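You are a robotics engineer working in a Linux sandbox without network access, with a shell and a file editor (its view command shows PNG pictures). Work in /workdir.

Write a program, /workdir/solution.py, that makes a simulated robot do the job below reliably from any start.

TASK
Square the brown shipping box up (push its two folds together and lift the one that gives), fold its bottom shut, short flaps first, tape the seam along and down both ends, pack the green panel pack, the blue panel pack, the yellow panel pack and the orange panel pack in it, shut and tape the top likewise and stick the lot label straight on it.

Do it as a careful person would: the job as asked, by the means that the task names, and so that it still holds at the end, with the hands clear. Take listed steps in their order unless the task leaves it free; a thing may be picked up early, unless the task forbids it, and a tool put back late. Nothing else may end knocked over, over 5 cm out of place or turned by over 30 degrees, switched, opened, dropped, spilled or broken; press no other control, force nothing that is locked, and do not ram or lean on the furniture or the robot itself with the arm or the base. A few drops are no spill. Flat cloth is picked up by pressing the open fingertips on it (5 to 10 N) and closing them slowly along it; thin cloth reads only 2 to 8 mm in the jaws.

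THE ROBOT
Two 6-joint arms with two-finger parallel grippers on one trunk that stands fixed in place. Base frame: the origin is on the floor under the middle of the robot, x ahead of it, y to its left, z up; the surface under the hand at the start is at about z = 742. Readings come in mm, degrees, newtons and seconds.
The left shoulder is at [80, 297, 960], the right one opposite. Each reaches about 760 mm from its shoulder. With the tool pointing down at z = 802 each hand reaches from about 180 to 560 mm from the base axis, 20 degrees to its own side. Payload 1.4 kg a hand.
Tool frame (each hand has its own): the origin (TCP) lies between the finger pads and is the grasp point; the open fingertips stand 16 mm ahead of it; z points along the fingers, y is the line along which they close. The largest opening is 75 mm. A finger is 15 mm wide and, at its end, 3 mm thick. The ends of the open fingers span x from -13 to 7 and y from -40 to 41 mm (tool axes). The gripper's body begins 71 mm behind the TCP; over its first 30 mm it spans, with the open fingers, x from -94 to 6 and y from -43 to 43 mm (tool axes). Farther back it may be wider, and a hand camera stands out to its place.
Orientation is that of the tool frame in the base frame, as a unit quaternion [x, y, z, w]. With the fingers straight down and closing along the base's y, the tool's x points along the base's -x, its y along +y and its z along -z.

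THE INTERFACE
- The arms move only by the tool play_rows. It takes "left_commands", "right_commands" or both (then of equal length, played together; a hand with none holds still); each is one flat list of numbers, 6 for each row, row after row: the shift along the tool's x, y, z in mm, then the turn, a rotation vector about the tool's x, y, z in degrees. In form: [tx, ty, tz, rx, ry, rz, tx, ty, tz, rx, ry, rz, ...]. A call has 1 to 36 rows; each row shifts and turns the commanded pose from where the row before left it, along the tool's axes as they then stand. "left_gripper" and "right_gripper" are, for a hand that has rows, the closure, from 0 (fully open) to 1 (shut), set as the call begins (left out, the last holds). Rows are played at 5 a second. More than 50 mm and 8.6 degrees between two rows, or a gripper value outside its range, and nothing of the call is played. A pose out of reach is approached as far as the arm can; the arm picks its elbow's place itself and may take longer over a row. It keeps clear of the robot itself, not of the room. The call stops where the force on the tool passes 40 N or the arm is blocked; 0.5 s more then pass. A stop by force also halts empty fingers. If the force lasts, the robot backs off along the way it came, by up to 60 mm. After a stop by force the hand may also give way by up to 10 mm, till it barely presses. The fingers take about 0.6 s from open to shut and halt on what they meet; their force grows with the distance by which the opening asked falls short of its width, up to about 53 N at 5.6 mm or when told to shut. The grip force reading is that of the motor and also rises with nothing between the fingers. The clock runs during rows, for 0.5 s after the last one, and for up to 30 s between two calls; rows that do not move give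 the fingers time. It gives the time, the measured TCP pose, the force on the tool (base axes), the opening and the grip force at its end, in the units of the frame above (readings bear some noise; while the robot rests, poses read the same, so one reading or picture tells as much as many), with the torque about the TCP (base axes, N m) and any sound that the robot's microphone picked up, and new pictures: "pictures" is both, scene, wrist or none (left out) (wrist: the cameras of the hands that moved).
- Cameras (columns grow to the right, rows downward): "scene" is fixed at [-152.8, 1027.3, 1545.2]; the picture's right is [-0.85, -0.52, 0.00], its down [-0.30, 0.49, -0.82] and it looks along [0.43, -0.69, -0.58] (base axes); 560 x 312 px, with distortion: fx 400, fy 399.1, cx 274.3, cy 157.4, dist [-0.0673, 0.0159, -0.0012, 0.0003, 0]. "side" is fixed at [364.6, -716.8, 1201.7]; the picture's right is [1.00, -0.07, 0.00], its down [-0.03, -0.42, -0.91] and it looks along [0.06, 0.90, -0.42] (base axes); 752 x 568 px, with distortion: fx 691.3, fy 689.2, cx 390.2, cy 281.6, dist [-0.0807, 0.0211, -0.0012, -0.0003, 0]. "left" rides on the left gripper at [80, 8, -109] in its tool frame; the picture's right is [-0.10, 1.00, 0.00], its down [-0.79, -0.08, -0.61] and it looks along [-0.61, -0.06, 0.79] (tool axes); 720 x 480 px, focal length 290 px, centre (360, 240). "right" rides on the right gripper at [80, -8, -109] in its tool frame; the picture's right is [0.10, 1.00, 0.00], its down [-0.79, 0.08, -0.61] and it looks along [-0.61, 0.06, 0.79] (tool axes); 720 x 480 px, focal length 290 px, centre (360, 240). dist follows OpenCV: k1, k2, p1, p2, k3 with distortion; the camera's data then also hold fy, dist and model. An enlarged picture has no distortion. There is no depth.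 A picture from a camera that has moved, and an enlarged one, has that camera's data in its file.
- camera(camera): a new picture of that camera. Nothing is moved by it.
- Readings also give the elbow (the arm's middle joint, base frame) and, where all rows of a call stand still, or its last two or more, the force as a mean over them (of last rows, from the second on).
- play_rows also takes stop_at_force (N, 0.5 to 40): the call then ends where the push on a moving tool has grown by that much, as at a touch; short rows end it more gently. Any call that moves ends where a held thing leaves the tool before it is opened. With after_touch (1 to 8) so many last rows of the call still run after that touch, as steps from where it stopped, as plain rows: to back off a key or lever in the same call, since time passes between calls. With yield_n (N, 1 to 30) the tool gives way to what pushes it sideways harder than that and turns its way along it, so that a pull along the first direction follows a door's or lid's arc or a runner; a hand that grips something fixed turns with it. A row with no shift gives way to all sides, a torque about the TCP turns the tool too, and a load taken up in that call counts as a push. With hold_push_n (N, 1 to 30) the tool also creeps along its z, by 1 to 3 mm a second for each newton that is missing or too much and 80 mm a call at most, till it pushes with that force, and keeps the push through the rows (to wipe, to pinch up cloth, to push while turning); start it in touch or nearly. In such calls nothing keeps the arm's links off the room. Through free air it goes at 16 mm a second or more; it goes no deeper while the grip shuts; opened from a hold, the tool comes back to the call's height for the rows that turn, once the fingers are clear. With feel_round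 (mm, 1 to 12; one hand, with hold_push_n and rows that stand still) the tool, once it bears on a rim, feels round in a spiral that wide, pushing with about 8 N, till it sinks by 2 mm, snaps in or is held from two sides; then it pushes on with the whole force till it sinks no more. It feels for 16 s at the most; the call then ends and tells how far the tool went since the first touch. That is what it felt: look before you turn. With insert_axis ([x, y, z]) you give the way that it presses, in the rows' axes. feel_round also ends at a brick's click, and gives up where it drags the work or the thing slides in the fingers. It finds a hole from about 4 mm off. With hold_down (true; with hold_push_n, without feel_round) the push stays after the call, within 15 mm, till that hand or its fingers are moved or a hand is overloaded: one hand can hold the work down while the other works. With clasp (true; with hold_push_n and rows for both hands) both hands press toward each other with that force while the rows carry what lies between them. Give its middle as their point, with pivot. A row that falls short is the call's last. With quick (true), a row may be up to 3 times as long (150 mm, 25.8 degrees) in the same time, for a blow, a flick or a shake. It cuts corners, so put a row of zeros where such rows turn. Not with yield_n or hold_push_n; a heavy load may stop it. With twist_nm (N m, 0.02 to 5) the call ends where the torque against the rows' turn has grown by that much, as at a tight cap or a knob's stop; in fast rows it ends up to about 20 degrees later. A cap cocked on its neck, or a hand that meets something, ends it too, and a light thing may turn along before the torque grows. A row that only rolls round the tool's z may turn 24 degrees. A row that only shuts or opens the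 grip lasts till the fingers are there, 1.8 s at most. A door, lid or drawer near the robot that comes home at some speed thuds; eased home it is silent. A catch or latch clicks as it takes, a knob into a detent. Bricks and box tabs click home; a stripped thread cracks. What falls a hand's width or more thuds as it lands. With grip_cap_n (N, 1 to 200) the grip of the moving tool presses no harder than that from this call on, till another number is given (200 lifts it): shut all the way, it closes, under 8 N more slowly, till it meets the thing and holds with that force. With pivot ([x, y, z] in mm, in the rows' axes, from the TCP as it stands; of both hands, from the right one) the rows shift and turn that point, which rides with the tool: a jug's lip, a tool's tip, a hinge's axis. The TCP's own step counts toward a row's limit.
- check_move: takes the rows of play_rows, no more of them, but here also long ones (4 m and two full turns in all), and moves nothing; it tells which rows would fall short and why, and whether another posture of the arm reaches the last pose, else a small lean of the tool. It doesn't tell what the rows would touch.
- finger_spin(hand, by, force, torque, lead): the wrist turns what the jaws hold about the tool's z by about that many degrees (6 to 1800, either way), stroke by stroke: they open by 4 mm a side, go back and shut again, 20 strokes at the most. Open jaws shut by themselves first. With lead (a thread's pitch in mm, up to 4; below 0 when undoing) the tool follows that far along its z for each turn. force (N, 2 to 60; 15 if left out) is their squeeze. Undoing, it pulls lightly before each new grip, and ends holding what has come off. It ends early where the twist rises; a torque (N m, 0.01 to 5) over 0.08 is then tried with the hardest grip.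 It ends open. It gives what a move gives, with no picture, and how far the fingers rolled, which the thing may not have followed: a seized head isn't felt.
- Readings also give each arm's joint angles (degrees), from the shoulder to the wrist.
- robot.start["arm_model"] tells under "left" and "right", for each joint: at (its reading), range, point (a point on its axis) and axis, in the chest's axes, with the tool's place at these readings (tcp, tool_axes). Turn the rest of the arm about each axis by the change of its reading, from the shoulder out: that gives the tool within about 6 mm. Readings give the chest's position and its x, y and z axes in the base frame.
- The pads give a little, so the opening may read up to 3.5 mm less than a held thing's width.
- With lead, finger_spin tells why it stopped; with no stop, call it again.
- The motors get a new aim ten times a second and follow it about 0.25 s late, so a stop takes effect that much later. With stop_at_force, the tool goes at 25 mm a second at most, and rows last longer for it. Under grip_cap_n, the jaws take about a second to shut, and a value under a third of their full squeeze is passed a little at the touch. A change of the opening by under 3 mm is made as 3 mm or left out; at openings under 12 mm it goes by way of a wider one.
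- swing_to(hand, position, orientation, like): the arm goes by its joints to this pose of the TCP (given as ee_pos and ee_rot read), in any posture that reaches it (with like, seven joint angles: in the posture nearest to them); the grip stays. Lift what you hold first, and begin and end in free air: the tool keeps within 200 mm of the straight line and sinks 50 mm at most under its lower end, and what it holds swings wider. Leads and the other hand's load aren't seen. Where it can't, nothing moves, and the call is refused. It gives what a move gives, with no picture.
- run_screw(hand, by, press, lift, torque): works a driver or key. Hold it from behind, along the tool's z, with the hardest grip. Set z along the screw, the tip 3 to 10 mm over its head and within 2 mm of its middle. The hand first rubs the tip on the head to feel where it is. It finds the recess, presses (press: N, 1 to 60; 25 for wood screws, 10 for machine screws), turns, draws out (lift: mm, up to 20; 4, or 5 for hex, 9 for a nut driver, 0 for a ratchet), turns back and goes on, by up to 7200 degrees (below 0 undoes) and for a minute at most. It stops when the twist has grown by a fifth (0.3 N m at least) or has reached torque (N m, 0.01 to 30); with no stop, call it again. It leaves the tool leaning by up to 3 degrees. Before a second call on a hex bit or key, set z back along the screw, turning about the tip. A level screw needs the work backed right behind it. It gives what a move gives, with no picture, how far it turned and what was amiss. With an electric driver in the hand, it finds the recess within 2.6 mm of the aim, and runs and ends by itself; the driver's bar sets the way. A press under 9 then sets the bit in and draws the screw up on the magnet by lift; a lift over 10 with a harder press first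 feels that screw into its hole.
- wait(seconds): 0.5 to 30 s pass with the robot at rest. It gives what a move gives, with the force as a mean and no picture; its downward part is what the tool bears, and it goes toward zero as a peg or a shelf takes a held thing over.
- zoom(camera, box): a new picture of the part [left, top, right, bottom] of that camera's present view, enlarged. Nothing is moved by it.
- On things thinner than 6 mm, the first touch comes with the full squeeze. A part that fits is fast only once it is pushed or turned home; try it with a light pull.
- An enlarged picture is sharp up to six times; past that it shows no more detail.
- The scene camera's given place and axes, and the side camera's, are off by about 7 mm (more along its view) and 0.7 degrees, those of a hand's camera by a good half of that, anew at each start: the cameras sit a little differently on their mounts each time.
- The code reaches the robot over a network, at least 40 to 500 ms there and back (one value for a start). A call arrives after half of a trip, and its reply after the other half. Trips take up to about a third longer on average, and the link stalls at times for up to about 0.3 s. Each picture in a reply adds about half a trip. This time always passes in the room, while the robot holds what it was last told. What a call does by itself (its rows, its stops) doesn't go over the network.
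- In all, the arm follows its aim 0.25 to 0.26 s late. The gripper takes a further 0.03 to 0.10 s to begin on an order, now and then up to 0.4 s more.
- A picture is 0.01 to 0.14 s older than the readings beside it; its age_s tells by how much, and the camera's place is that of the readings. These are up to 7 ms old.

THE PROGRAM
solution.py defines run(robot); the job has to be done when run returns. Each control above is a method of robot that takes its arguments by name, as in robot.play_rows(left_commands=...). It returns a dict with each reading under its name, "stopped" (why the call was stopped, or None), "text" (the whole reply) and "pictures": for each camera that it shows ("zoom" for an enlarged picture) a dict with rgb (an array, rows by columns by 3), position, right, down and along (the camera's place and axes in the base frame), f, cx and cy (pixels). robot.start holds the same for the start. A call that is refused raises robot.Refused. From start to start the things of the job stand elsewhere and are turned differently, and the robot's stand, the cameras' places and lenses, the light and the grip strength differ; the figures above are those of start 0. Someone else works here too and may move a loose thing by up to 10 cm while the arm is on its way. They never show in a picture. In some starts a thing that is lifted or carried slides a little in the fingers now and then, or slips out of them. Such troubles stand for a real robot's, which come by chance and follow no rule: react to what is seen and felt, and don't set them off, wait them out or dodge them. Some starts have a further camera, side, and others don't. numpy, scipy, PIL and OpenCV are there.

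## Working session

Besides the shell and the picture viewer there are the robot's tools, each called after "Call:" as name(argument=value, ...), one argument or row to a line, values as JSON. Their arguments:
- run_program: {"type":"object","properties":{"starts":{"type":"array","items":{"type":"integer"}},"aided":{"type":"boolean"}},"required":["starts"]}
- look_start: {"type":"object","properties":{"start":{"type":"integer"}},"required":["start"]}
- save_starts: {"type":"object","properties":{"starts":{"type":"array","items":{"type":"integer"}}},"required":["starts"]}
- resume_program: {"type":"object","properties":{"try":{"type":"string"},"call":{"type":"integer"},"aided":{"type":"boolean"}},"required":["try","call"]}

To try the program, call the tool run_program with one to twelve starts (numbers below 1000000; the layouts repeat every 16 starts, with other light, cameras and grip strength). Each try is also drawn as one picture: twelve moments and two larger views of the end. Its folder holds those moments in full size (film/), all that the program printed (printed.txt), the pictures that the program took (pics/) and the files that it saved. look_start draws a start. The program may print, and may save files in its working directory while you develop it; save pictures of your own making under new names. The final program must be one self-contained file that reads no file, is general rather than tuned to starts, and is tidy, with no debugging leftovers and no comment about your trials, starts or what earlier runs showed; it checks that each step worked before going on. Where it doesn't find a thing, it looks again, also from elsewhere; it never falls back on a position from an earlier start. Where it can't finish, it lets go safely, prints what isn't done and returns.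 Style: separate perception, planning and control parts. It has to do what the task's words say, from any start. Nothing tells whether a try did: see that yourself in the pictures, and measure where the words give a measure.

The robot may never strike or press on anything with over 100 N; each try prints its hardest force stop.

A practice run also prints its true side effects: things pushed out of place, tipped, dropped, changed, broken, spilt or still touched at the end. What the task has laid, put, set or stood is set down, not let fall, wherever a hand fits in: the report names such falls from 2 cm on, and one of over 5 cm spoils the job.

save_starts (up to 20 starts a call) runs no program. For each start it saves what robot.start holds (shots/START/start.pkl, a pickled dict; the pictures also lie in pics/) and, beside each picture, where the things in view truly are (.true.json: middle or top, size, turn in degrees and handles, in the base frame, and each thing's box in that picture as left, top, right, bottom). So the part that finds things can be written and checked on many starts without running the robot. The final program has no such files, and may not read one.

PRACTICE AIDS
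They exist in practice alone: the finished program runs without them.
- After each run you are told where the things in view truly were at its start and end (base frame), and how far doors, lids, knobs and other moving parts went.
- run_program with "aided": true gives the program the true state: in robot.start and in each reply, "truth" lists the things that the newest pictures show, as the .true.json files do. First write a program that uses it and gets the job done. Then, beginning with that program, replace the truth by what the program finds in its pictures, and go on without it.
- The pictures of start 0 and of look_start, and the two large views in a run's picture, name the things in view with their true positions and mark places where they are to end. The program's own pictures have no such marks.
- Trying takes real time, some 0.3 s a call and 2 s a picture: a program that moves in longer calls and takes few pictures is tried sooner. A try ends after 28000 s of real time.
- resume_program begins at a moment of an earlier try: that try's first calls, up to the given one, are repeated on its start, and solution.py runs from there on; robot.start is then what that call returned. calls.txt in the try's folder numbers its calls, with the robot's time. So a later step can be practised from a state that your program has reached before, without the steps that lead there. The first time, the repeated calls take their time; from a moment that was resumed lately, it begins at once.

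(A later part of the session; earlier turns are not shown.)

```bash
cd /workdir && cat src/65_planner.py src/60_clearance.py
```

```text
# ======================================================================================
# Planning: choosing places, grips and attitudes
# ======================================================================================

AMPLE = 20.0        # a rating, in mm to spare, that needs no bettering
GUN_LIFT = 145.0
PACK_OPENING, GUN_OPENING = 58.0, 60.0
HANDLING = {'tape gun': (GUN_OPENING, 200), **dict.fromkeys(PACK_COLOURS, (PACK_OPENING, 12))}     # opening and grip force


class Motion:
    """One hand's waypoints, with its opening and what it holds."""

    def __init__(self, hand, steps, opening=0, load=None):
        self.hand, self.steps, self.opening, self.load = hand, [as_step(step) for step in steps], opening, load


def best(options, rating, enough=AMPLE):
    """The first option that rates well enough, else the best, and its rating; `rating(option, floor)` may give up at the floor."""
    choice, top = None, -np.inf
    for option in options:
        score = rating(option, top)
        if score > top:
            choice, top = option, score
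        if top >= enough:
            break
    return choice, top


def need(choice, score, what, least=-3):
    if score < least:
        raise Setback('there is no room or reach to ' + what)
    return choice


def facing_robot(x, y):
    """The box's pose at a place, turned so that both hands can clasp its ends."""
    return flat_pose((x, y, MAT_Z), -90 + y / 7)


def footprint(pose, size, centre=(0, 0, 0)):
    """Low spheres that cover a rectangle on the table."""
    xs, ys = (np.linspace(-1, 1, int(length / 28) + 1) * (length / 2 - 16) for length in size[:2])
    return np.array([(*(pose @ (centre[0] + x, centre[1] + y, 0))[:2], TABLE_Z + 30, 24) for x in xs for y in ys])


class Planner:
    """Chooses among the ways to do a piece of work by their reach and clearance."""

    def __init__(self, arms, scene):
        self.arms, self.scene = arms, scene

    def space(self, *without, spheres=None):
        return Space(self.scene.blocks(*without), spheres)

    def spheres(self, motion, step):
        arm = self.arms[motion.hand]
        return Body(arm, motion.opening, motion.load and motion.load.spheres).spheres(arm.angles_for(step.pose)[0])

    def swept(self, motions):
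        return np.vstack([self.spheres(motion, step) for motion in motions for step in motion.steps])

    def rate(self, motion, floor=-np.inf, space=None, touched=None):
        """What a motion has to spare in reach and clearance; near the fingertips it may come close to what it touches."""
        score = AMPLE
        for step in motion.steps:
            score = min(score, 3 * self.arms[motion.hand].angles_for(step.pose, step.forces(motion.load))[1])
            if score <= floor:
                return score
        for step, surface in zip(motion.steps, touched or itertools.repeat(None)) if space else ():
            spheres = self.spheres(motion, step)
            gaps = space.arm_gaps(spheres)
            if surface:
                from_tip = np.linalg.norm(spheres[:, :3] - step.pose @ step.at, axis=1)
                gaps = np.minimum(gaps, surface.gaps(spheres) + np.maximum(0, 25 - .3 * from_tip))
            score = min(score, gaps.min())
            if score <= floor:
                break
        return score

    def choose(self, motions, space, touched=None):
        return best(motions, partial(self.rate, space=space, touched=touched))

    def over_table(self, *without):
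        """The obstacles for a hand that works right down at the table top."""
        return Space(self.scene.blocks(*without)[1:])

    def in_the_way(self, spheres):
        low = spheres[spheres[:, 2] - spheres[:, 3] < GUN_Z + 45]
        return [name for name in MOVABLE
                if name in self.scene and self.scene[name].pose and Space(self.scene[name].blocks()).gaps(low).min() < 5]

    # ---- looking

    def viewpoint(self, hand, point, bearing, space, distance=340, steepness=48):
        """A tool pose whose camera sees a point in the free part of its picture, looking about along this bearing."""
        def pose(turned, tilted, nearer, roll):
            ray = level(bearing + turned) * cosd(steepness + tilted) - EZ * sind(steepness + tilted)
            R = axes(ray, level(bearing + turned + 90)) @ turn(EZ, roll) @ turn(EX, -20)
            return Pose(point - ray * distance * (1 - nearer / 100), R) @ self.arms[hand].mount().inv()
        changes = sorted(itertools.product((0, 20, -20, 40, -40, 65, -65), (0, -10, 10, -20), (0, 15), (0, 30, -30, 60, -60)),
                         key=lambda change: np.abs(change) @ (1, 2, 1.5, .6))
        motion = need(*self.choose((Motion(hand, [pose(*change)], WIDEST) for change in changes), space), 'look at the work', 5)
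        return motion.steps[0].pose

    # ---- the box

    def roll(self, tube, spot, hand, space, first=0):
        pitches = (112, 118, 106, 124, 100, 130, 94)
        return self.choose((Motion(hand, rolling_path(tube, spot, hand, pitch)[first:], WIDEST) for pitch in pitches), space)

    def flip(self, box, spot, hand, space):
        options = itertools.product((150, 130, 175, 110), (180, 200, 160, 220, 140), (92, 105, 118, 80))
        return self.choose((Motion(hand, flipping_path(box, spot, hand, *option)) for option in options), space)

    def shove(self, box, spot, hand, space):
        options = itertools.product((180, 150, 210), (92, 270, 110, 250))
        return self.choose((Motion(hand, shoving_path(box, spot, hand, *option)) for option in options), space)

    def align(self, tube, goal, hand, space):
        return self.choose((Motion(hand, aligning_path(tube, goal, hand, pitch), WIDEST) for pitch in (140, 125, 155, 170)), space)

    def spin(self, box, goal, hand, space, ends=False):
        way = np.sign(wrap(goal.yaw - box.yaw))
        stations = [box.blend(at_height(goal, box.p[2]), part) for part in (0, 0, 0, .25, .5, .75, 1, 1, 1)]
        presses = [(0, 22), (0, 0)] + [(1, 0)] * 5 + [(0, 0), (0, 22)]
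        normal = unit(wall_push(stations[4], hand, way, ends, DOWN, 1).push)
        motions = (Motion(hand, [wall_push(at, hand, way, ends, R, *press) for at, press in zip(stations, presses)])
                   for R in attitudes(normal, (45, 30, 10), (0, 25, -25, 45, -45)))
        return self.choose(motions, space, [Space(standing_box(box.p[2], 90, 90).blocks(at)) for at in stations])

    def both(self, way, start, goal, *without, **options):
        """Both hands' motions in moving the box, and their joint rating."""
        motions, scores = zip(*(way(start, goal, hand, self.space('box', *without), **options) for hand in HANDS))
        return list(motions), min(scores)

    def work_at(self, spot):
        """The main motions of all the work on the standing box at this spot."""
        motions = self.both(self.flip, spot, spot, *MOVABLE)[0] + self.both(self.roll, spot, spot, *MOVABLE, first=8)[0]
        for rim in (UPTURNED_RIM, UPRIGHT_RIM):
            box, turned = at_height(spot, rim), flat_pose(at_height(spot, rim).p, TAPING_YAW)
            motions += [Motion(hand, [short_flap(box, hand, -30, 55), short_flap(box, hand, 160, 45, 4.5), long_flap(box, hand, -10, 0, 95),
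                                      long_flap(box, hand, -10), long_flap(box, hand, 20, 9), long_flap(box, hand, 90, 7)]) for hand in HANDS]
            steps = [stroke[-1] for stroke in taping_strokes(turned, WORK_GRIP).values()]
            motions.append(Motion('right', steps, 22, Load(self.scene['tape gun'], WORK_GRIP)))
        load = Load(pack('blue'), Pose((-4, 0, -4), DOWN))
        slots = [(x, y, MAT_Z + 7 + 40 * layer) for x, y, layer in PACK_SLOTS]
        return motions + [self.packing(box, HANDS[k // 2], load, slot)[0] for k, slot in enumerate(slots)]

    def work_spot(self):
        """Where the box is to stand for all the work on it, and the room that this work takes, as spheres."""
        space, plans = self.space('box', *MOVABLE), []
        for x, y in itertools.product((395, 380, 410, 425), (-20, 0, -40, 20, -55)):
            spot = facing_robot(x, y)
            motions = self.work_at(spot)
            room = np.vstack([self.swept(motions), (x, y, TABLE_Z + 30, np.hypot(HALF_LENGTH, HALF_WIDTH) + 15)])
            score = min(self.scene.inset([spot.p]) - 80, *(self.rate(motion, space=space) for motion in motions))
            plans.append((score - 1.5 * len(self.in_the_way(room)), spot, room))
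        score, spot, room = max(plans, key=lambda plan: plan[0])
        return need(spot, score, 'work on the box', -15), room

    def squaring(self, flat, goal, shift, spot, floor=-np.inf):
        """The rating of squaring the box up after drawing it to a goal, and the room that this takes."""
        tube, strokes = goal @ Pose(EX * shift), squaring_strokes(goal, shift)
        motions = [Motion(hand, path[::-8], HOOK_OPENING * (hand == 'right')) for stroke in strokes.values() for hand, path in stroke.items()]
        motions += [Motion(hand, [fold_pinch(goal, 2, 0, 12)[hand], fold_pinch(goal, 30, 16)[hand]]) for hand in HANDS]
        motions += [Motion(hand, dragging_path(flat, goal, hand)[3:6:2]) for hand in HANDS if goal is not flat]
        space = self.over_table('box', *MOVABLE)
        lying = footprint(goal, *sleeve().bulk[0])
        score = min(self.scene.inset(lying) + 25, AMPLE if goal is flat else space.gaps(lying).min() + 15)
        for motion in motions:
            score = min(score, self.rate(motion, floor, space)) if score > floor else score
        if score <= floor:
            return score, None
        rolls, rolling = self.both(self.roll, tube, spot, *MOVABLE)
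        room = [self.swept(motions + rolls), footprint(tube, *sleeve(90).bulk[0])]
        if goal is not flat:
            passed = np.vstack([footprint(flat.blend(goal, part), *sleeve().bulk[0]) for part in (.35, .7, 1)])
            room.append(passed[Space(sleeve().blocks(flat.moved(EZ * 22))).gaps(passed) > -20])
        return min(score, rolling), np.vstack(room)

    def squaring_plan(self, flat, spot, may_drag):
        """Where to draw the flat box, how far to shift it as it opens, and the room needed."""
        options = [(flat, shift) for shift in (0, 30, 60, 90, 120)]
        for x, y, shift in itertools.product((420, 445, 400), (0, -30, 30, -60, -90), (0, 50, 100)) if may_drag else ():
            options.append((facing_robot(x, y) @ Pose(-EX * shift), shift))

        def cost(goal, shift):
            return abs(shift) / 60 + (0 if goal is flat else 3 + flat.gap(goal)[0] / 60)

        def rating(option, floor):
            score, room = self.squaring(flat, *option, spot, floor + cost(*option)) if 12 - cost(*option) > floor else (floor, None)
            return floor if room is None else min(score, 12) - cost(*option) - 3 * len(self.in_the_way(room))
        (goal, shift), _ = best(sorted(options, key=lambda option: cost(*option)), rating)
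        return goal, shift, self.squaring(flat, goal, shift, spot)[1]

    def rolling_start(self, tube, spot):
        """Where to shove the lying sleeve so that it can be stood up from there."""
        def rating(goal, floor):
            lying = footprint(goal, *sleeve(90).bulk[0])
            score = min(self.both(self.roll, goal, spot, *MOVABLE)[1], self.over_table('box', *MOVABLE).gaps(lying).min() + 15, 10)
            cost = tube.gap(goal)[0] / 25
            return min(score, self.both(self.align, tube, goal, *MOVABLE)[1]) - cost if score - cost > floor else floor
        return best((facing_robot(x, y) for x in (425, 400, 450) for y in range(30, -121, -30)), rating)[0]

    def steadying(self, box, load):
        """Where the left fingertips hold the box down beside the seam while the gun passes."""
        strokes = taping_strokes(box, load.grip)
        passing = Motion('right', strokes['over'][-1:] + strokes['along'][:-1] + strokes['down'][1::5] + strokes['down'][2:3] + strokes['cut'][-1:], 22, load)
        spots = [box @ (x, 58, 1.5) for x in (-40, 0, 40)]
        motions = (Motion('left', [touch(spot, -EZ, R, 0, 22), touch(spot, -EZ, R), touch(spot, -EZ, R, 20)])
                   for spot in spots for R in attitudes(-box.R[:, 1]) + attitudes(box.R[:, 0]))
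        top = Space(standing_box(box.p[2], 90, 90).blocks(box))
        return self.choose(motions, self.space('box', spheres=self.swept([passing])), [top] * 3)

    # ---- loose things

    def gripping(self, thing, pose, hand, grip, floor=-np.inf):
        """The rating of a grip on a thing that lies at this pose."""
        tool, lift = pose @ grip, GUN_LIFT if grip is WORK_GRIP else 55
        return self.rate(Motion(hand, [tool, tool.moved(EZ * lift)], HANDLING[thing.name][0]), floor, self.over_table(thing.name))

    def hover(self, hand, tool, heights):
        """A pose straight above this one, at the first of these heights that is well in reach."""
        return best((tool.moved(EZ * height) for height in heights), lambda pose, _: self.rate(Motion(hand, [pose])))[0]

    def carry_grip(self, gun, *places):
        """The most upright grip that takes the gun from where it lies to these places."""
        def rating(grip, floor):
            return min(self.gripping(gun, pose, 'right', grip, floor) for pose in (gun.pose, *places))
        return need(*best(CARRY_GRIPS, rating, 10), 'grip the tape gun', -8)

    def pack_grip(self, thing, hand, tilts):
        return best(pack_grips(thing, hand, tilts), lambda grip, floor: self.gripping(thing, thing.pose, hand, grip)
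                    - 12 * np.linalg.norm(grip.R[:2, 2]))

    def packing(self, box, hand, load, slot):
        for apex in (215, 320, 600):
            motion, score = self.choose((Motion(hand, packing_path(box, hand, load, slot, tilt, apex), 46, load) for tilt in (15, 22, 30, 38)), None)
            if score > 3:
                break
        return motion, score

    def parking(self, thing, hand, grips, room, bearings):
        """The nearest place outside the room where a thing can lie, turned from the arm's line by one of these bearings."""
        for other in (self.scene[name] for name in MOVABLE if name in self.scene and name != thing.name):
            if other.pose:
                room = np.vstack([room, placed_spheres(other.pose, np.column_stack([cuboid((24, 56, 0)), [30] * 8]))])
        room = room[room[:, 2] - room[:, 3] < GUN_Z + 50]
        space, poses = Space(self.scene.blocks(thing.name)[1:], room), []
        for x, y, bearing in itertools.product(range(180, 620, 20), range(140, 760, 20), bearings):
            place = vec(x, y * SIDE[hand], thing.z)
            poses.append(flat_pose(place, heading(outward(hand, place)) + bearing))

        def rating(pose, floor):
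            spheres = placed_spheres(pose, thing.spheres)
            score = self.scene.inset(spheres) - 10
            score = min(score, space.gaps(spheres).min()) if score > floor else score
            for grip in grips:
                score = min(score, self.gripping(thing, pose, hand, grip, floor)) if score > floor else score
            return score
        poses.sort(key=lambda pose: vec(1, .5) @ thing.source.gap(pose))
        return need(*best(poses, rating), 'put the %s aside' % title(thing.name), 0)

    # ---- the label

    def label_place(self, box, grip):
        """Where on the box's top, lengthwise beside the seam, and at what pitch the left hand can lay the label."""
        top, others = Space(self.scene['box'].blocks()), self.space('box')

        def rating(option, floor):
            over, *_, laid = label_lowering(*option)
            ways = [laid @ flat_pose((0, 0, 0), yaw) @ grip for yaw in (-6, 6)] + [over @ grip]
            return self.rate(Motion('left', ways), floor, others, [top] * 3)
        return best(itertools.product([box @ flat_pose((0, y, 3), yaw) for y in (37, -37) for yaw in (-90, 90)], (24, 30, 36, 42)), rating, 11)

    def label_pinch(self, label, box):
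        """The bearing, the way round and the tilt with which the left hand pinches the label's free end."""
        space, feeder = self.space('lot label'), Space(label.blocks()[:1])

        def rating(option, floor):
            path = peeling_path(label.pose, label_grip(*option))
            score = self.rate(Motion('left', path, LABEL_OPENING), floor, space, [feeder] * len(path))
            return min(score, self.label_place(box, label_grip(*option[:2]))[1]) if score > floor else score
        options = itertools.product((0, 15, -15, 30, -30, 45, -45), (-1, 1), (18, 24, 30, 36))
        return best(sorted(options, key=lambda option: abs(option[0]) + 8 * option[1] + 2 * option[2]), rating, 11)

    def dabbing(self, place, left_arm):
        """The right hand's attitude for pressing the label on while the left hand still holds it."""
        top, space = Space(self.scene['box'].blocks()), self.space('box', spheres=left_arm)
        return best(attitudes(-place.R[:, 1], (20, 35, 50)), lambda R, floor: self.rate(Motion('right', label_dab(place, R, 25)[:3]), floor, space, [top] * 3))


# ======================================================================================
# Planning: clearance and free routes
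# ======================================================================================

ROUTE_MARGIN = 22.0
HAND_PART, UPPER_ARM_PART = slice(-18), slice(-7, None)       # of an arm's spheres


@lru_cache(maxsize=64)
def hand_spheres(opening):
    """The hand as spheres (x, y, z, radius) in the tool frame."""
    layers = ((12, (-9, 3), 4), (2, (-19, -8, 2), 5), (-12, (-31, -15, 0), 7), (-28, (-45, -24, -3), 9),
              (-44, (-60, -42, -23, -5), 11), (-58, (-76, -53, -30, -7), 13))
    fingers = [(x, side * (opening / 2 + .9 * r), z, r) for side in (-1, 1) for z, xs, r in layers for x in xs]
    body = [(x, y, -86, 19) for x in (-78, -55, -33, -10) for y in (-27, 0, 27)] + [(-44, 0, z, 34) for z in (-118, -142, -166)]
    camera = [(x, 0, -114, 10) for x in (10, 26, 42, 58)] + [(82, 0, -112, 22)]
    return np.array(fingers + body + camera, float)


class Body:
    """An arm with its hand, and with what that holds, as spheres."""

    def __init__(self, arm, opening, load=None):
        self.arm = arm
        self.hand = hand_spheres(opening) if load is None else np.vstack([hand_spheres(opening), load])
        self.radii = np.r_[self.hand[:, 3], [36] * 4, [33] * 7, 56, [45] * 6]

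    def centres(self, q):
        tool, points, directions = self.arm.chain(q + self.arm.errors[:6])
        wrist = tool @ (-HAND_OFFSET, 0, -HAND_LENGTH)
        forearm = turn(directions[2], np.degrees(np.arctan2(60, 245))) @ (points[3] - points[2]) * 245 / FOREARM
        return self.arm.errors[6:9] + np.vstack([
            tool @ self.hand[:, :3], wrist + np.outer((50, 72), unit(points[4] - wrist)),
            points[3] + np.outer((-10, 10), directions[3]), points[3] - np.outer(np.linspace(.12, 1, 7), forearm),
            points[1] + np.outer(np.linspace(0, 1, 7), points[2] - points[1])])

    def spheres(self, q):
        return np.column_stack([self.centres(q), self.radii])


def distances(spheres, others):
    return (cdist(spheres[:, :3], others[:, :3]) - others[:, 3]).min(1) - spheres[:, 3]


def apart(spheres, others):
    return distances(spheres, others).min()


class Space:
    """What a moving arm has to keep clear of: blocks, and spheres of the other arm."""

    def __init__(self, blocks, spheres=None):
        self.R, self.half = np.array([b.pose.R for b in blocks]), np.array([b.half for b in blocks])[:, None]
        self.origin = np.array([b.pose.p @ b.pose.R for b in blocks])[:, None]
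        self.spheres = spheres

    def gaps(self, spheres):
        """Each sphere's distance to the nearest obstacle."""
        out = np.abs(spheres[:, :3] @ self.R - self.origin) - self.half
        gaps = (np.linalg.norm(np.maximum(out, 0), axis=2) + np.minimum(out.max(2), 0)).min(0) - spheres[:, 3]
        return gaps if self.spheres is None else np.minimum(gaps, distances(spheres, self.spheres))

    def arm_gaps(self, spheres):
        """The same for an arm's spheres, whose hand also has to keep off its own upper arm."""
        gaps = self.gaps(spheres)
        gaps[HAND_PART] = np.minimum(gaps[HAND_PART], distances(spheres[HAND_PART], spheres[UPPER_ARM_PART]))
        return gaps

    def clearance(self, body, q):
        return self.arm_gaps(body.spheres(q)).min()


def find_route(body, space, start, goal):
    """Joint angles to pass, in straight joint moves, so as to get from start to goal untouched."""
    ends = [(s[:, :3], space.arm_gaps(s) - 2) for s in (body.spheres(start), body.spheres(goal))]
    weights = vec(7, 7, 6, 4, 3, 2)       # rough mm per degree

    def free(q):
        spheres = body.spheres(q)
        needs = [gaps + .25 * np.linalg.norm(spheres[:, :3] - centres, axis=1) for centres, gaps in ends]
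        return (space.arm_gaps(spheres) >= np.minimum(np.minimum(*needs), ROUTE_MARGIN)).all()

    def passable(a, b):
        count = int(np.linalg.norm((b - a) * weights) / 14) + 1
        order = np.argsort(np.arange(count) * .618 % 1)[::-1]
        return all(free(a + (b - a) * (k + .5) / count) for k in order)

    def shortened(route):
        if len(route) < 3:
            return route
        skip = next(k for k in range(len(route) - 1, 0, -1) if k == 1 or passable(route[0], route[k]))
        return route[:1] + shortened(route[skip:])

    if passable(start, goal):
        return [goal]
    random = np.random.default_rng(0)
    trees = [[[start]], [[goal]]]
    for attempt in range(2500):
        grown, other = trees[attempt % 2], trees[1 - attempt % 2]
        spread = vec(15, 20, 20, 25, 25, 25) * random.uniform(.2, 1 + attempt / 300)
        aim = np.clip(start + (goal - start) * random.random() + spread * random.normal(size=6), *(JOINT_RANGE + (4, -4)).T)
        branch = min(grown, key=lambda b: np.linalg.norm((b[-1] - aim) * weights))
        new = branch[-1] + (aim - branch[-1]) * min(1, random.uniform(40, 200) / np.linalg.norm((aim - branch[-1]) * weights))
        if not (free(new) and passable(branch[-1], new)):
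            continue
        grown.append(branch + [new])
        for meeting in (other[0], min(other, key=lambda b: np.linalg.norm((b[-1] - new) * weights))):
            if passable(new, meeting[-1]):
                route = grown[-1] + meeting[::-1]
                return shortened(route[::-1] if attempt % 2 else route)[1:]
    raise Setback('no free way for the %s arm' % body.arm.hand)
```

```bash
cd /workdir && cat src/70_control.py src/80_worker.py
```

```text
# ======================================================================================
# Control: moving the hands
# ======================================================================================

ROWS_PER_CALL = 36


class Rig:
    """Moves the hands by their true poses and keeps the latest readings."""

    def __init__(self, robot):
        self.robot, self.reading = robot, robot.start
        self.arms = {hand: Arm(hand) for hand in HANDS}
        self.aim = {hand: self.read_pose(hand) for hand in HANDS}
        self.last = dict.fromkeys(HANDS)
        self.loads = dict.fromkeys(HANDS)
        self.unsure = dict.fromkeys(HANDS, False)

    def read_pose(self, hand):
        return Pose(self.reading[hand + '_ee_pos'], Rotation.from_quat(self.reading[hand + '_ee_rot']).as_matrix())

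    def angles(self, hand):
        return np.array(self.reading[hand + '_joint angles'])[[0, 1, 3, 4, 5, 6]]

    def asked(self, hand):
        return self.arms[hand].inverse(self.aim[hand])[0]

    def opening(self, hand):
        return self.reading[hand + '_width']

    def force(self, hand):
        return np.array(self.reading.get(hand + '_mean force') or self.reading[hand + '_force'])

    def torques(self, hand):
        """Outside torques on the joints, from how far the motors trail their command."""
        return np.clip((self.angles(hand) - self.asked(hand)) / JOINT_GIVE, -3, 3)

    def tool(self, hand):
        """Where the tool truly is."""
        return self.arms[hand].correction(self.angles(hand), self.torques(hand)) @ self.read_pose(hand)

    def weight(self, hand):
        return Step(None).forces(self.loads[hand])

    def target(self, hand):
        """The true pose that the present command stands for."""
        return self.last[hand].pose if self.last[hand] else self.arms[hand].pose_at(self.asked(hand), self.weight(hand))

    def angles_for(self, hand, goal):
        step = as_step(goal)
        return self.arms[hand].angles_for(step.pose, step.forces(self.loads[hand]))

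    def look(self, *hands):
        """New pictures from these hands' cameras, once they have come to rest."""
        self.play({hand: [self.aim[hand]] for hand in hands}, pictures='wrist')
        return [View(self.reading['pictures'][hand], self.arms[hand], self.angles(hand), self.opening(hand), self.torques(hand),
                     Body(self.arms[OTHER[hand]], self.opening(OTHER[hand])).spheres(self.angles(OTHER[hand]))) for hand in hands]

    def call(self, control, **arguments):
        try:
            self.reading = getattr(self.robot, control)(**arguments)
        except self.robot.Refused as refusal:
            self.last = dict.fromkeys(HANDS)
            raise Setback('a move was refused (%s)' % refusal) from refusal

    def play(self, commands, openings=None, **options):
        """Plays commanded poses, one a row; tells whether a touch that was asked for ended them."""
        count = max(map(len, commands.values()))
        commands = {hand: poses + poses[-1:] * (count - len(poses)) for hand, poses in commands.items()}
        for first in range(0, count, ROWS_PER_CALL):
            parts = {hand: [self.aim[hand]] + poses[first:first + ROWS_PER_CALL] for hand, poses in commands.items()}
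            arguments = {hand + '_gripper': 1 - float(mm) / WIDEST for hand, mm in (openings or {}).items() if mm is not None}
            for hand, poses in parts.items():
                steps = [a.inv() @ b for a, b in zip(poses, poses[1:])]
                arguments[hand + '_commands'] = [float(x) for step in steps for x in (*step.p, *to_rotvec(step.R))]
            self.call('play_rows', **arguments, **options)
            self.aim.update({hand: poses[-1] for hand, poses in parts.items()})
            short = [hand for hand in parts if self.reading['stopped'] or hand + ' hand out of reach' in self.reading['text']]
            for hand in short:
                self.aim[hand], self.last[hand], self.unsure[hand] = self.aim_after_stop(hand, parts[hand]), None, True
                if re.search(hand + ' hand.*left the tool', self.reading['stopped'] or ''):
                    self.loads[hand] = None
            if short and self.reading['stopped'] and 'stop_at_force' in options:
                return True
            if short:
                raise Setback('a move was ' + (self.reading['stopped'] or 'out of reach').split(';')[0])
        return False

    def aim_after_stop(self, hand, poses):
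        """A touch leaves the command on the rows' line, as far along as the tool got; other stops leave it at the tool."""
        if not self.reading['stopped']:
            arm, q = self.arms[hand], self.angles(hand)
            return arm.forward(q - JOINT_GIVE * arm.torques(q, self.weight(hand)))
        if 'now the measured one' in self.reading['stopped']:
            return self.read_pose(hand)
        named = re.search(r'row (\d+)', self.reading['stopped'])
        last = min(int(named.group(1)), len(poses) - 1) if named else len(poses) - 1
        first = max(last - 3, 0) if named else 0
        line = [poses[i].blend(poses[i + 1], part) for i in range(first, last) for part in np.linspace(0, 1, 11)]
        now = self.read_pose(hand)
        return min(line[::-1] or poses[:1], key=lambda pose: np.hypot(*(pose.gap(now) * vec(1, 3))))

    def resync(self, hand):
        """In free air: makes the robot's commanded pose the known one again."""
        aim, self.unsure[hand] = self.aim[hand], False
        self.call('swing_to', hand=hand, position=aim.p.tolist(), orientation=Rotation.from_matrix(aim.R).as_quat().tolist(),
                  like=list(self.reading[hand + '_joint angles']))

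    def follow(self, paths, openings=None, step=30, spin=6, rest=0, **options):
        """Leads the hands through their waypoints together, `step` mm and `spin` degrees a row at most."""
        at = {hand: self.last[hand] or Step(self.target(hand)) for hand in paths}
        drift = {hand: self.asked(hand) - self.angles_for(hand, at[hand])[0] for hand in paths}
        commands = {hand: [] for hand in paths}
        for i in range(max(map(len, paths.values()))):
            to = {hand: as_step(path[min(i, len(path) - 1)]) for hand, path in paths.items()}
            count = 1
            for hand in paths:
                now, then = (commands[hand] or [self.aim[hand]])[-1], self.arms[hand].forward(self.angles_for(hand, to[hand])[0])
                count = max(count, int(np.ceil(np.max(now.gap(then) / vec(step, spin)))))
            for hand in paths:
                for part in np.arange(1, count + 1) / count:
                    q = self.angles_for(hand, at[hand].blend(to[hand], part))[0] + drift[hand] * (1 - part) * (i == 0)
                    commands[hand].append(self.arms[hand].command(q))
            at = to
        self.last.update(at)
        return self.play({hand: poses + poses[-1:] * rest for hand, poses in commands.items()}, openings, **options)

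    def move(self, hand, *waypoints, **options):
        return self.follow({hand: waypoints}, **options)

    def shift(self, hand, by, **options):
        return self.move(hand, self.target(hand).moved(by), **options)

    def grip(self, hand, opening, rows=3, **options):
        self.play({hand: [self.aim[hand]] * rows}, {hand: opening}, **options)

    def overshoot(self, hand):
        """How far the pressing point of the tool lies beyond its intended place, along its push."""
        step = self.last[hand]
        return (self.tool(hand) @ step.at - step.pose @ step.at) @ unit(step.push)

    def sweep(self, routes, openings=None, pace=1.0):
        """Leads the arms by their joints through lists of joint angles."""
        commands = {}
        for hand, route in routes.items():
            if self.unsure[hand]:
                self.resync(hand)
            arm = self.arms[hand]
            commands[hand], at, self.last[hand] = [], self.asked(hand), None
            for q in route:
                probe = [arm.forward(at + (q - at) * part) for part in np.linspace(0, 1, 21)]
                count = int(np.ceil(max(1, 20 * np.max([a.gap(b) / vec(42, 8) / pace for a, b in zip(probe, probe[1:])]))))
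                commands[hand] += [arm.command(at + (q - at) * (k + 1) / count) for k in range(count)]
                commands[hand] += commands[hand][-1:] * (q is not route[-1])
                at = q
        self.play(commands, openings)

    def body(self, hand, opening=None):
        return Body(self.arms[hand], self.opening(hand) if opening is None else opening, self.loads[hand] and self.loads[hand].spheres)

    def spheres(self, hand):
        return self.body(hand).spheres(self.angles(hand))

    def travel(self, hand, goal, blocks, opening=None):
        """Takes a hand through free air to a pose, clear of the blocks and of the other arm."""
        arm, pose, space = self.arms[hand], as_step(goal).pose, Space(blocks, self.spheres(OTHER[hand]))
        ends = arm.angles_for(self.target(hand))[0], arm.angles_for(pose)[0]
        before = self.opening(hand)
        after = before if opening is None else opening
        tight = abs(after - before) > 8 and min(space.clearance(self.body(hand, max(before, after)), q) for q in ends) < 12
        if tight and after < before:
            self.grip(hand, after, 2)
        route = find_route(self.body(hand, min(before, after) if tight else max(before, after)), space, *ends)
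        route = [q - JOINT_GIVE * arm.torques(q, self.weight(hand)) for q in route[:-1]] + [self.angles_for(hand, pose)[0]]
        self.sweep({hand: route}, None if tight else {hand: opening}, .7 if self.loads[hand] else 1)
        if self.tool(hand).gap(pose)[0] > 25:
            raise Setback('something holds the %s arm back' % hand)
        if tight and after > before:
            self.grip(hand, after, 2)

    def settle(self, hand, tolerance=1.0):
        """Nudges a resting hand until it is truly where it was sent."""
        goal = self.target(hand)
        for _ in range(2):
            tool, target = self.tool(hand), self.target(hand)
            if not tolerance < np.max(tool.gap(goal) / vec(1, .7)) < 10:
                break
            self.move(hand, Pose(target.p + goal.p - tool.p, goal.R @ tool.R.T @ target.R))


# ======================================================================================
# Control: looking, picking up and setting down
# ======================================================================================

ATTEMPTS = 6


def moved_much(before, after, distance=10, angle=6):
    return (before.gap(after) > vec(distance, angle)).any()


class Worker:
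    """The robot's basic skills."""

    def __init__(self, robot):
        self.rig, self.scene = Rig(robot), Scene()
        self.plan = Planner(self.rig.arms, self.scene)

    def persist(self, action, *arguments):
        """Does something, backing off and starting anew after each setback."""
        for attempt in range(ATTEMPTS):
            try:
                if attempt:
                    self.recover()
                return action(*arguments)
            except Setback as setback:
                if attempt == ATTEMPTS - 1:
                    raise
                print('Trying again: %s.' % setback)

    def recover(self):
        """Takes the hands off whatever they touch, and sets a pack or the gun back where it was taken from."""
        rig, paths = self.rig, {}
        for hand in HANDS:
            tool = rig.tool(hand)
            ways = [tool.moved(EZ * up - tool.R[:, 2] * back) for up, back in ((15, 35), (35, 10), (0, 35), (0, 15), (0, 0))]
            motions = [Motion(hand, [way], rig.opening(hand), rig.loads[hand]) for way in ways]
            paths[hand] = [tool] + self.plan.choose(motions, self.plan.space(spheres=rig.spheres(OTHER[hand])))[0].steps
        rig.follow(paths, step=10)
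        for hand, load in rig.loads.items():
            if load and load.thing.name in MOVABLE:
                if rig.opening(hand) < 12:
                    rig.loads[hand] = None
                else:
                    self.set_down(hand, load.thing.source)

    def go(self, hand, goal, opening=None, then=()):
        """Takes a hand to a pose; the other hand first makes way for that and for the waypoints that follow."""
        rig, other = self.rig, OTHER[hand]
        there = self.plan.swept([Motion(hand, [goal, *then], WIDEST, rig.loads[hand])])
        pressing = rig.last[other] and rig.last[other].push.any()
        if not pressing and not rig.loads[other] and apart(there, rig.spheres(other)) < (30 if then else 5):
            rig.travel(other, self.rest_pose(other), self.scene.blocks())
        rig.travel(hand, goal, self.scene.blocks(), opening)

    def rest_pose(self, hand):
        return self.rig.arms[hand].pose_at(vec(*SURVEY_POSTURES[0]))

    def perform(self, motions, step=10):
        """Brings both hands to the box and leads them through their motions together."""
        for motion in motions:
            self.go(motion.hand, motion.steps[0], motion.opening)
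        self.confirm_box()
        self.rig.follow({motion.hand: motion.steps[1:] for motion in motions}, step=step)

    # ---- looking

    def look_around(self, aside=0):
        """Views of the whole table from both hands."""
        rig, views = self.rig, []
        for posture in np.array(SURVEY_POSTURES, float) - (aside, 0, 0, 0, 0, aside):
            for hand in HANDS:
                pose = rig.arms[hand].forward(posture)
                space = self.plan.space(spheres=rig.spheres(OTHER[hand]))
                if not rig.loads[hand] and self.plan.rate(Motion(hand, [pose], WIDEST), space=space) > -30 \
                        and space.clearance(rig.body(hand, WIDEST), posture) > 10:
                    rig.travel(hand, rig.arms[hand].pose_at(posture), self.scene.blocks(), WIDEST)
                    views += rig.look(hand)
        return views

    def note(self, name, views):
        """Updates a thing's place from these views; gives the thing if they show it."""
        found = recognise(self.scene[name], views) if views else None
        if not found:
            return None
        thing, sighting = found
        thing.joints = sighting.joints
        return self.scene.put(thing, at_height(sighting.pose, thing.z))

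    def find(self, name, views=()):
        """Finds a thing in these views, or else by looking around from several places."""
        thing = self.note(name, views) or self.note(name, self.look_around()) or self.note(name, self.look_around(25))
        if not thing:
            raise Setback('the %s is not to be seen' % title(name))
        return thing

    def face(self, hand, point, bearing, *standoff):
        """Points a hand's camera at a place."""
        space = self.plan.space(spheres=self.rig.spheres(OTHER[hand]))
        self.go(hand, self.plan.viewpoint(hand, point, bearing, space, *standoff), WIDEST)

    def watch_box(self, bearings=(-60, 60)):
        """Views of the box from each free hand."""
        middle = self.scene['box'].blocks()[0].pose.p
        hands = [hand for hand in HANDS if not self.rig.loads[hand]]
        for hand in hands:
            self.face(hand, middle, bearings[HANDS.index(hand)])
        return self.rig.look(*hands)

    def see_box(self, form=None, pose=None):
        """Looks at the box, which is expected to have this form and pose."""
        self.scene.put(form or self.scene['box'], pose or self.scene['box'].pose)
        return self.find('box', self.watch_box())

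    def confirm_box(self):
        """A last look from where the hands are, to make sure that the box and the things round it are where they expect them."""
        box, views = self.scene['box'], self.rig.look(*HANDS)
        sighting = fit_shape(Shape(box.shape.layers, box.joints, box.shape.spreads), views, box.pose, tolerance=7)
        if sighting.share < .5 or sighting.sound() and moved_much(box.pose, sighting.pose, 12):
            self.note('box', views)
            raise Setback('the box has moved')
        if self.keep_track(views):
            raise Setback('something has been moved')

    def keep_track(self, views):
        """Notes the packs and the gun where these views show them shifted; tells whether any is."""
        things = [thing for name, thing in self.scene.items() if name in MOVABLE and thing.pose]
        places = [(thing, moved_to(thing, views)) for thing in things]
        return any([self.scene.put(thing, place) for thing, place in places if place])

    # ---- picking up and setting down

    def locate(self, name):
        return self.scene[name] if self.scene[name].pose else self.find(name)

    def take(self, hand, name, choose_grip):
        """Grips a thing where a last look from above finds it, and lifts it."""
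        rig, thing, (opening, force) = self.rig, self.locate(name), HANDLING[name]
        for _ in range(ATTEMPTS):
            grip, expected = choose_grip(thing), thing.pose
            above = self.plan.hover(hand, expected @ grip, (75, 55))
            self.go(hand, above, opening)
            views = rig.look(hand)
            thing = self.find(name, views)
            if not self.keep_track(views) and not moved_much(expected, thing.pose) and not moved_much(above, rig.target(hand)):
                break
        else:
            raise Setback('the %s does not stay put' % title(name))
        tool = thing.pose @ grip
        rig.move(hand, tool.moved(EZ * 40), tool, step=12)
        rig.settle(hand)
        rig.grip(hand, 0, 5, grip_cap_n=force)
        if abs(rig.opening(hand) - thing.bulk[0][0][1] + 1) > 6 or rig.tool(hand).gap(tool)[0] > 10:
            rig.grip(hand, opening, grip_cap_n=200)
            rig.move(hand, above)
            raise Setback('the grip on the %s missed' % title(name))
        rig.loads[hand], thing.source, thing.pose = Load(thing, grip), thing.pose, None
        rig.move(hand, tool.moved(EZ * 55), step=9)

    def check_load(self, hand):
        """Notes how the held thing lies between the fingers; tells whether it is seen to sit properly."""
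        rig, load = self.rig, self.rig.loads[hand]
        grip = seen_grip(load.thing, load.grip, *rig.look(hand))
        rig.loads[hand] = Load(load.thing, grip or load.grip)
        return bool(grip)

    def release(self, hand, opening):
        self.rig.last[hand], self.rig.loads[hand] = Step(self.rig.target(hand)), None
        self.rig.shift(hand, 0 * EZ)
        self.rig.grip(hand, opening, grip_cap_n=200)

    def set_down(self, hand, place):
        """Sets the held thing down on the table, and sees that it lies there."""
        rig, thing = self.rig, self.rig.loads[hand].thing
        self.go(hand, self.plan.hover(hand, place @ rig.loads[hand].grip, (55,) if thing.name in PACK_COLOURS else (110, 80, 55)))
        self.check_load(hand)
        tool = place @ rig.loads[hand].grip
        rig.move(hand, tool.moved(EZ * 40), tool.moved(EZ * 8), step=10)
        rig.move(hand, tool.moved(-EZ), step=4)
        self.release(hand, HANDLING[thing.name][0])
        self.scene.put(thing, place)
        rig.move(hand, tool.moved(EZ * 55), step=15)
        return self.find(thing.name, rig.look(hand))
```

```bash
cd /workdir && sed -n 1,150p src/55_strokes.py; cat src/47_scene.py
```

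```text
# ======================================================================================
# Planning: where the fingers go for each piece of work
# ======================================================================================

FINGERTIP, TIP_FRONT, TIP_MIDDLE, TIP_BACK = vec(0, 0, 16), vec(5, 0, 16), vec(-3, 0, 16), vec(-8, 0, 16)
TAPING_YAW = -48.0
CLASP_FORCE = 6.0
HOOK_OPENING, LABEL_OPENING, FLAP_OPENING = 32.0, 34.0, {'left': 30.0, 'right': 0.0}
WORK_GRIP = Pose((45, 0, 0), turn(EZ, 180) @ DOWN)      # the tool in the gun's frame
CARRY_GRIPS = [Pose((15, 0, 0), turn(EY, -tilt) @ DOWN) for tilt in (0, 12, 25)]
TAB_DEPTH = 43.0
PACK_SLOTS = ((-3, 30, 0), (-3, -30, 0), (-16, 30, 1), (-16, -30, 1))       # x, y and layer in the box


class Step:
    """A true tool pose, with the force that a point of the tool is to exert there."""

    def __init__(self, pose, push=(0, 0, 0), at=FINGERTIP):
        self.pose, self.push, self.at = pose, np.array(push, float), np.array(at, float)

    def blend(self, other, part):
        at = other.at if not self.push.any() else self.at if not other.push.any() else self.at + (other.at - self.at) * part
        return Step(self.pose.blend(other.pose, part), self.push + (other.push - self.push) * part, at)

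    def moved(self, shift):
        return Step(self.pose.moved(shift), self.push, self.at)

    def forces(self, load=None):
        """The outside forces on the tool, each as (point in the tool frame, force)."""
        return [(self.at, -self.push)] * bool(self.push.any()) + ([(load.centre, -EZ * load.thing.weight)] if load else [])


def as_step(goal):
    return goal if isinstance(goal, Step) else Step(goal)


class Load:
    """A thing in a hand; `grip` is the tool's pose in the thing's frame."""

    def __init__(self, thing, grip):
        self.thing, self.grip = thing, grip
        self.centre, self.spheres = grip.inv() @ thing.centre, placed_spheres(grip.inv(), thing.spheres)


def lean(toward, angle, x):
    """The tool pointing down, its tip leaning by this angle toward a level direction."""
    return axes(-EZ * cosd(angle) + unit(toward) * sind(angle), x)


def tip_step(frame, point, R, at=FINGERTIP, push=(0, 0, 0)):
    """A point of the tool at a place, with an attitude and a push, all given in a thing's frame."""
    return Step(frame @ Pose(np.asarray(point, float) - R @ at, R), frame.R @ push, at)


def touch(point, normal, R, force=0, away=0, drag=(0, 0, 0)):
    """The shut fingertips pressing on a surface along its inward normal, or standing off from it."""
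    lead = (cuboid((16, 5, 0)) @ (normal @ R)).max()
    return tip_step(Pose(), point - normal * (away + lead), R, TIP_MIDDLE, normal * force + drag)


def attitudes(toward, leans=(50, 35, 20), sways=(0, 20, -20, 35, -35, 50, -50)):
    """Attitudes of a tool that points down and leans toward a level direction."""
    return [axes(-EZ + toward * np.tan(np.radians(a)) + np.cross(EZ, toward) * np.tan(np.radians(b)), turn(EZ, spin) @ -toward)
            for a in leans for b in sways for spin in (0, 45, -45, 90, -90, 135, -135, 180)]


def flat_press(flat, hand, force=0, away=0, drag=(0, 0, 0)):
    """A fingertip on top of the flat box, steep enough to take it along."""
    point = flat @ ((-50, -25, 9) if hand == 'left' else (170, -25, 11))
    return touch(point, -EZ, lean(outward(hand, point), 12, -outward(hand, point)), force, away, drag)


def dragging_path(flat, goal, hand, force=8):
    """One hand's part in drawing the flat box over the table."""
    way = flat_press(goal, hand).pose.p - flat_press(flat, hand).pose.p
    drag = way / (np.linalg.norm(way) + 10) * force * .45
    return ([flat_press(flat, hand, 0, 40), flat_press(flat, hand), flat_press(flat, hand, force)]
            + [flat_press(flat.blend(goal, part), hand, force, 0, drag) for part in (0, .5, 1)]
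            + [flat_press(goal, hand, force), flat_press(goal, hand), flat_press(goal, hand, 0, 40)])


def fold_stop(flat, force=0, away=0, height=1.5, slant=30, down=0):
    """The left fingertip behind the left fold."""
    return tip_step(flat, (-LONG_WALL / 2 - 3 - away, 0, height), lean(EX, slant, -EY), TIP_MIDDLE, (force, 0, -down))


def fold_lift(flat, angle, push=(0, 0, 0), radius=SHORT_WALL + 3):
    """The right fingertip at the right fold, whose end wall is raised by this angle."""
    point = (LONG_WALL / 2 + radius * cosd(angle), 0, BOARD + radius * sind(angle))
    return tip_step(flat, point, lean(-EX, 20 + min(angle, 90) / 4.5, -EY), TIP_MIDDLE, push)


def fold_pinch(flat, angle, force, away=0):
    """Both fingertips pushing the folds toward each other."""
    return {'left': fold_stop(flat, force, away, down=1), 'right': fold_lift(flat, angle, -EX * force, SHORT_WALL + 3 + away)}


def fold_hook(flat, angle, push=(0, 0, 0), away=0):
    """The right fingers astride the right fold: one fingertip on the upper wall, the other finger round the fold."""
    slant = 25 + min(angle, 90) / 9
    depth = HOOK_OPENING * sind(slant)
    x = LONG_WALL / 2 + SHORT_WALL * cosd(angle) + 2 - (depth - 4) * np.tan(np.radians(min(slant, 90 - angle)))
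    point = vec(x - HOOK_OPENING / 2 * cosd(slant) + away, 0, 2 * BOARD + SHORT_WALL * sind(angle) - depth / 2)
    return tip_step(flat, point, lean(-EX, slant, -EY), TIP_MIDDLE, push)


def fold_raising(flat, angle, right=fold_hook, extra=0):
    """Both hands squeezing the sleeve along its diagonal, so that it opens to this angle without tipping."""
    part, push = np.clip((angle - 30) / 40, 0, 1), turn(EY, -angle) @ (-6.5, 0, 3)
    return {'left': fold_stop(flat, extra - 1 - push[0], 3 * part, 1.5 + 6 * part, 30 + 15 * part), 'right': right(flat, angle, push)}


def together(stations):
    return {hand: [station[hand] for station in stations] for hand in HANDS}


def squaring_strokes(flat, shift, start=15):
    """Both hands' ways that raise the parted right fold, shift the sleeve and bend it past square."""
    shifted, halfway = flat @ Pose(EX * shift), max(start, 80)
    slant = np.interp(start, (30, 70), (30, 45))
    return {
        'ready': {'left': [fold_stop(flat, 0, 12, z, slant) for z in (30, 2)],
                  'right': [fold_hook(flat, start, away=10).moved(EZ * z) for z in (30, 1)]},
        'hook': {'left': [fold_stop(flat, 2, 0, 2, slant, 1)], 'right': [fold_hook(flat, start, -2 * EX)]},
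        'raise': together([fold_raising(flat, a) for a in np.linspace(min(start + 8, halfway), halfway, 11)]),
        'shift': together([fold_raising(at, halfway, extra=2.5 * (shift > 0)) for at in (flat, shifted)]),
        'pass': {'left': [fold_raising(shifted, min(a, 95))['left'] for a in range(90, 106, 5)],
                 'right': [fold_raising(shifted, a)['right'] for a in range(90, 106, 5)] + [fold_hook(shifted, 108, (-.5, 0, -9))]},
        'leave': {'left': [fold_stop(shifted, 0, 25, 15, 45), fold_stop(shifted, 0, 130, 130, 45)]},
        'bend': {'right': [fold_hook(shifted, a, (0, 0, -8)) for a in range(111, 136, 4)] + [fold_hook(shifted, 137, (-1, 0, -12))]},
        'ease': {'right': [fold_hook(shifted, a, away=(135 - a) / 6).moved(EZ * (135 - a) / 6) for a in range(135, 89, -5)]
                          + [fold_hook(shifted, 90, away=15).moved(EZ * 40)]}}


def pitched(angle):
    """The direction across a box that lies this far from straight up, toward its far side."""
    return EY * sind(angle) + EZ * cosd(angle)


def end_clasp(frame, hand, pitch, slant, force=0, away=0):
    """Both open fingertips on an end wall; the frame lies midway between the end walls."""
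    inward = SIDE[hand] * EX
    R = axes(inward * cosd(slant) + pitched(pitch) * sind(slant), pitched(pitch))
    return tip_step(frame, -inward * (HALF_LENGTH + away), R, TIP_BACK, inward * force)


def end_pin(frame, hand, pitch, spin, force=0, away=0):
    """The shut fingertips on an end wall, nearly square to it, so that they hold it by friction."""
    inward = SIDE[hand] * EX
    R = axes(inward * cosd(15) + pitched(pitch) * sind(15), pitched(spin))
# ======================================================================================
# Perception: the table and what lies on it
# ======================================================================================

SURVEY_POSTURES = [[-15, -8, 103, 85, 90, -15], [-15, 10, 87, 70, 88, -10], [35, 16, 80, 82, 90, 22], [40, -6, 103, 84, 90, 40]]
FURNITURE = [Block(Pose((500, 0, TABLE_Z - 100)), (1400, 2400, 200)), Block(Pose((0, 0, 826)), (338, 880, 82))]
NOT_YET_SEEN = [Block(Pose((615, 0, 885), turn(EY, CARD_LEAN)), (12, 1460, 340)), Block(Pose((500, 0, 790)), (700, 1400, 100))]


class Scene(dict):
    """The loose things by name, the table's outline and the fixed obstacles."""

    def __init__(self):
        super().__init__((thing.name, thing) for thing in (sleeve(spread=0), tape_gun(), lot_label(), *map(pack, PACK_COLOURS)))
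        self.fixed, self.table = FURNITURE + NOT_YET_SEEN, None

    def put(self, thing, pose):
        self[thing.name], thing.pose = thing, pose
        return thing

    def blocks(self, *without):
        return self.fixed + [block for name, thing in self.items() if thing.pose and name not in without for block in thing.blocks()]

    def inset(self, points):
        """How far the outermost of these points lies inside the table's edge."""
        return min(cv2.pointPolygonTest(self.table, (float(x), float(y)), True) for x, y, *_ in points)


def find_card(points):
    """The leaning instruction card, as the plane that most of the scene points above the table lie on."""
    points = points[(points[:, 2] > TABLE_Z + 20) & (points[:, 2] < TABLE_Z + 300) & (np.abs(points[:, 1]) < 600)]
    most, card = 0, None
    for yaw in range(-35, 36):
        R = turn(EZ, yaw) @ turn(EY, CARD_LEAN)
        depth, across, _ = (points @ R).T
        near = np.abs(depth - np.arange(-100, 500, 3)[:, None]) < 5
        on = near[near.sum(1).argmax()]
        if on.sum() > most:
            middle = R @ vec(depth[on].mean(), np.percentile(across[on], (2, 98)).mean(), 0)
            most, card = on.sum(), Pose(middle + R[:, 2] * (TABLE_Z - middle[2]) / R[2, 2], R)
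    if most < 30:
        raise Failure('the instruction card is not found')
    return Block(card, (60, CARD_WIDTH + 30, CARD_HEIGHT), (28, 0, CARD_HEIGHT / 2))


def find_table(views):
    """The outline of the table top, as a convex polygon."""
    green = cv2.morphologyEx((Chart.votes(views, 'table', TABLE_Z) > .2).astype(np.uint8), cv2.MORPH_OPEN, np.ones((3, 3)))
    count, labels = cv2.connectedComponents(green)
    pieces = [Chart.points(0)[labels == k][:, :2] for k in range(1, count)]
    pieces = [piece for piece in pieces if len(piece) > 100 and np.abs(piece[:, 1]).min() < 500]
    if not pieces:
        raise Failure('the table is not found')
    return cv2.convexHull(np.vstack(pieces).astype(np.float32))[:, 0]


def recognise(thing, views):
    """Looks for a thing where it was, then round about, anywhere and in its other forms; gives it and its sighting, or None."""
    guesses, found = [], []
    if thing.pose:
        sighting = fit_shape(thing.shape, views, at_height(thing.pose, thing.z))
        if sighting.sound(.8):
            return thing, sighting
        guesses = [sighting.pose] + [thing.pose.moved(70 * level(bearing)) for bearing in range(0, 360, 60)]
        found = [(thing, sighting)]
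    for form in [thing] + [variant() for variant in thing.variants]:
        found.append((form, search_shape(form.shape, views, form.z, form.yaws, guesses)))
        if found[-1][1].sound(.8):
            break

    def trust(item):
        form, sighting = item
        before = thing.pose or sighting.pose
        turned = abs(wrap(sighting.pose.yaw - before.yaw, form.yaws.stop - form.yaws.start))
        return sighting.share - .04 * (form is not thing) - .1 * (before.gap(sighting.pose)[0] > 120) - .41 * (turned > 100)
    return max((item for item in found if item[1].sound() and trust(item) > .6), key=trust, default=None)


def height_error(scene, views):
    """By how much the calibrated arms see the things on the table too high."""
    free = ON_TABLE + (0, 0, 5, 0, 0, 0)
    return float(np.median([fit_shape(thing.shape, views, thing.pose, free).pose.p[2] - thing.z for thing in scene.values()]))


TAPE_CONTRAST = .12


def patch_tint(view, centre, u, v):
    """The hue of a small rectangle with these half sides, or None where it is hidden or seen edge on."""
    points = centre + np.array([a * u + b * v for a in np.linspace(-1, 1, 9) for b in np.linspace(-1, 1, 9)])
    if view.sample(view.clear, points).min() > .9 and unit(view.pose.p - centre) @ unit(np.cross(u, v)) > .3:
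        return np.array([np.median(view.sample(tint, points)) for tint in view.tints[:2]])


def tape_contrasts(box, views):
    """How the hue along the tape's way, from one end wall to the other, differs from the card beside it; NaN where unseen."""
    stations = [((x, 0, 2), EX) for x in np.linspace(-96, 96, 9)] + [((end * HALF_LENGTH, 0, -28), -end * EZ) for end in (-1, 1)]
    contrasts = []
    for point, along in stations:
        rows = [[patch_tint(view, box @ (point + EY * y), box.R @ along * 9, box.R[:, 1] * 9) for y in (-12, 12, -44, 44)] for view in views]
        contrasts.append(max((np.linalg.norm(row[k] - row[k + 2]) for row in rows for k in (0, 1)
                              if row[k] is not None and row[k + 2] is not None), default=np.nan))
    return np.array(contrasts)


def moved_to(thing, views):
    """The new place of a thing, if these views show that it has been shifted."""
    sighting = fit_shape(thing.shape, views, thing.pose)
    if not sighting.sound(.7, 5):
        sighting = search_shape(thing.shape, views, thing.z, thing.yaws)
    return at_height(sighting.pose, thing.z) if sighting.sound(.8) and 18 < thing.pose.gap(sighting.pose)[0] < 130 else None


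def seen_grip(thing, grip, view):
    """The grip in which a hand's own view shows what it took in this grip; None if that has done more than shift a little."""
    shape = Shape({colour: [grip.inv() @ part for part in parts] for colour, parts in thing.shape.layers().items()})
    sighting = fit_shape(shape, [view], view.tool, vec(12, 1, 4, 0, 0, 0))
    return grip @ sighting.pose.inv() @ view.tool if sighting.share > (.35 if thing.name in PACK_COLOURS else .7) else None


def shows_pack(view, thing, pose):
    """Whether a pack's colour shows round the edge of its top, as it would with the pack at this pose."""
    points = pose @ (np.array(list(itertools.product(np.linspace(-.42, .42, 15), (-.39, -.33, .33, .39), [0]))) * thing.bulk[0][0])
    return view.sample(view.masks['table' if thing.name == 'green' else thing.name], points).mean() > .35


def label_twist(label, views, expected):
    """How a pinched label is shifted and turned in its plane from this pose; None if it is not seen there."""
    pinch = Pose(LABEL_PINCH)
    sighting = max((fit_shape(label.shape, views, expected @ pinch @ Pose(R=turn(EZ, twist) @ turn(EX, -4)) @ pinch.inv(), vec(8, 8, 4, 6, 4, 10))
                    for twist in (0, -10, 10)), key=lambda sighting: sighting.share)
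    offset = expected.inv() @ sighting.pose
    return flat_pose(offset.p * (1, 1, 0), offset.yaw) if sighting.share > .55 else None
```

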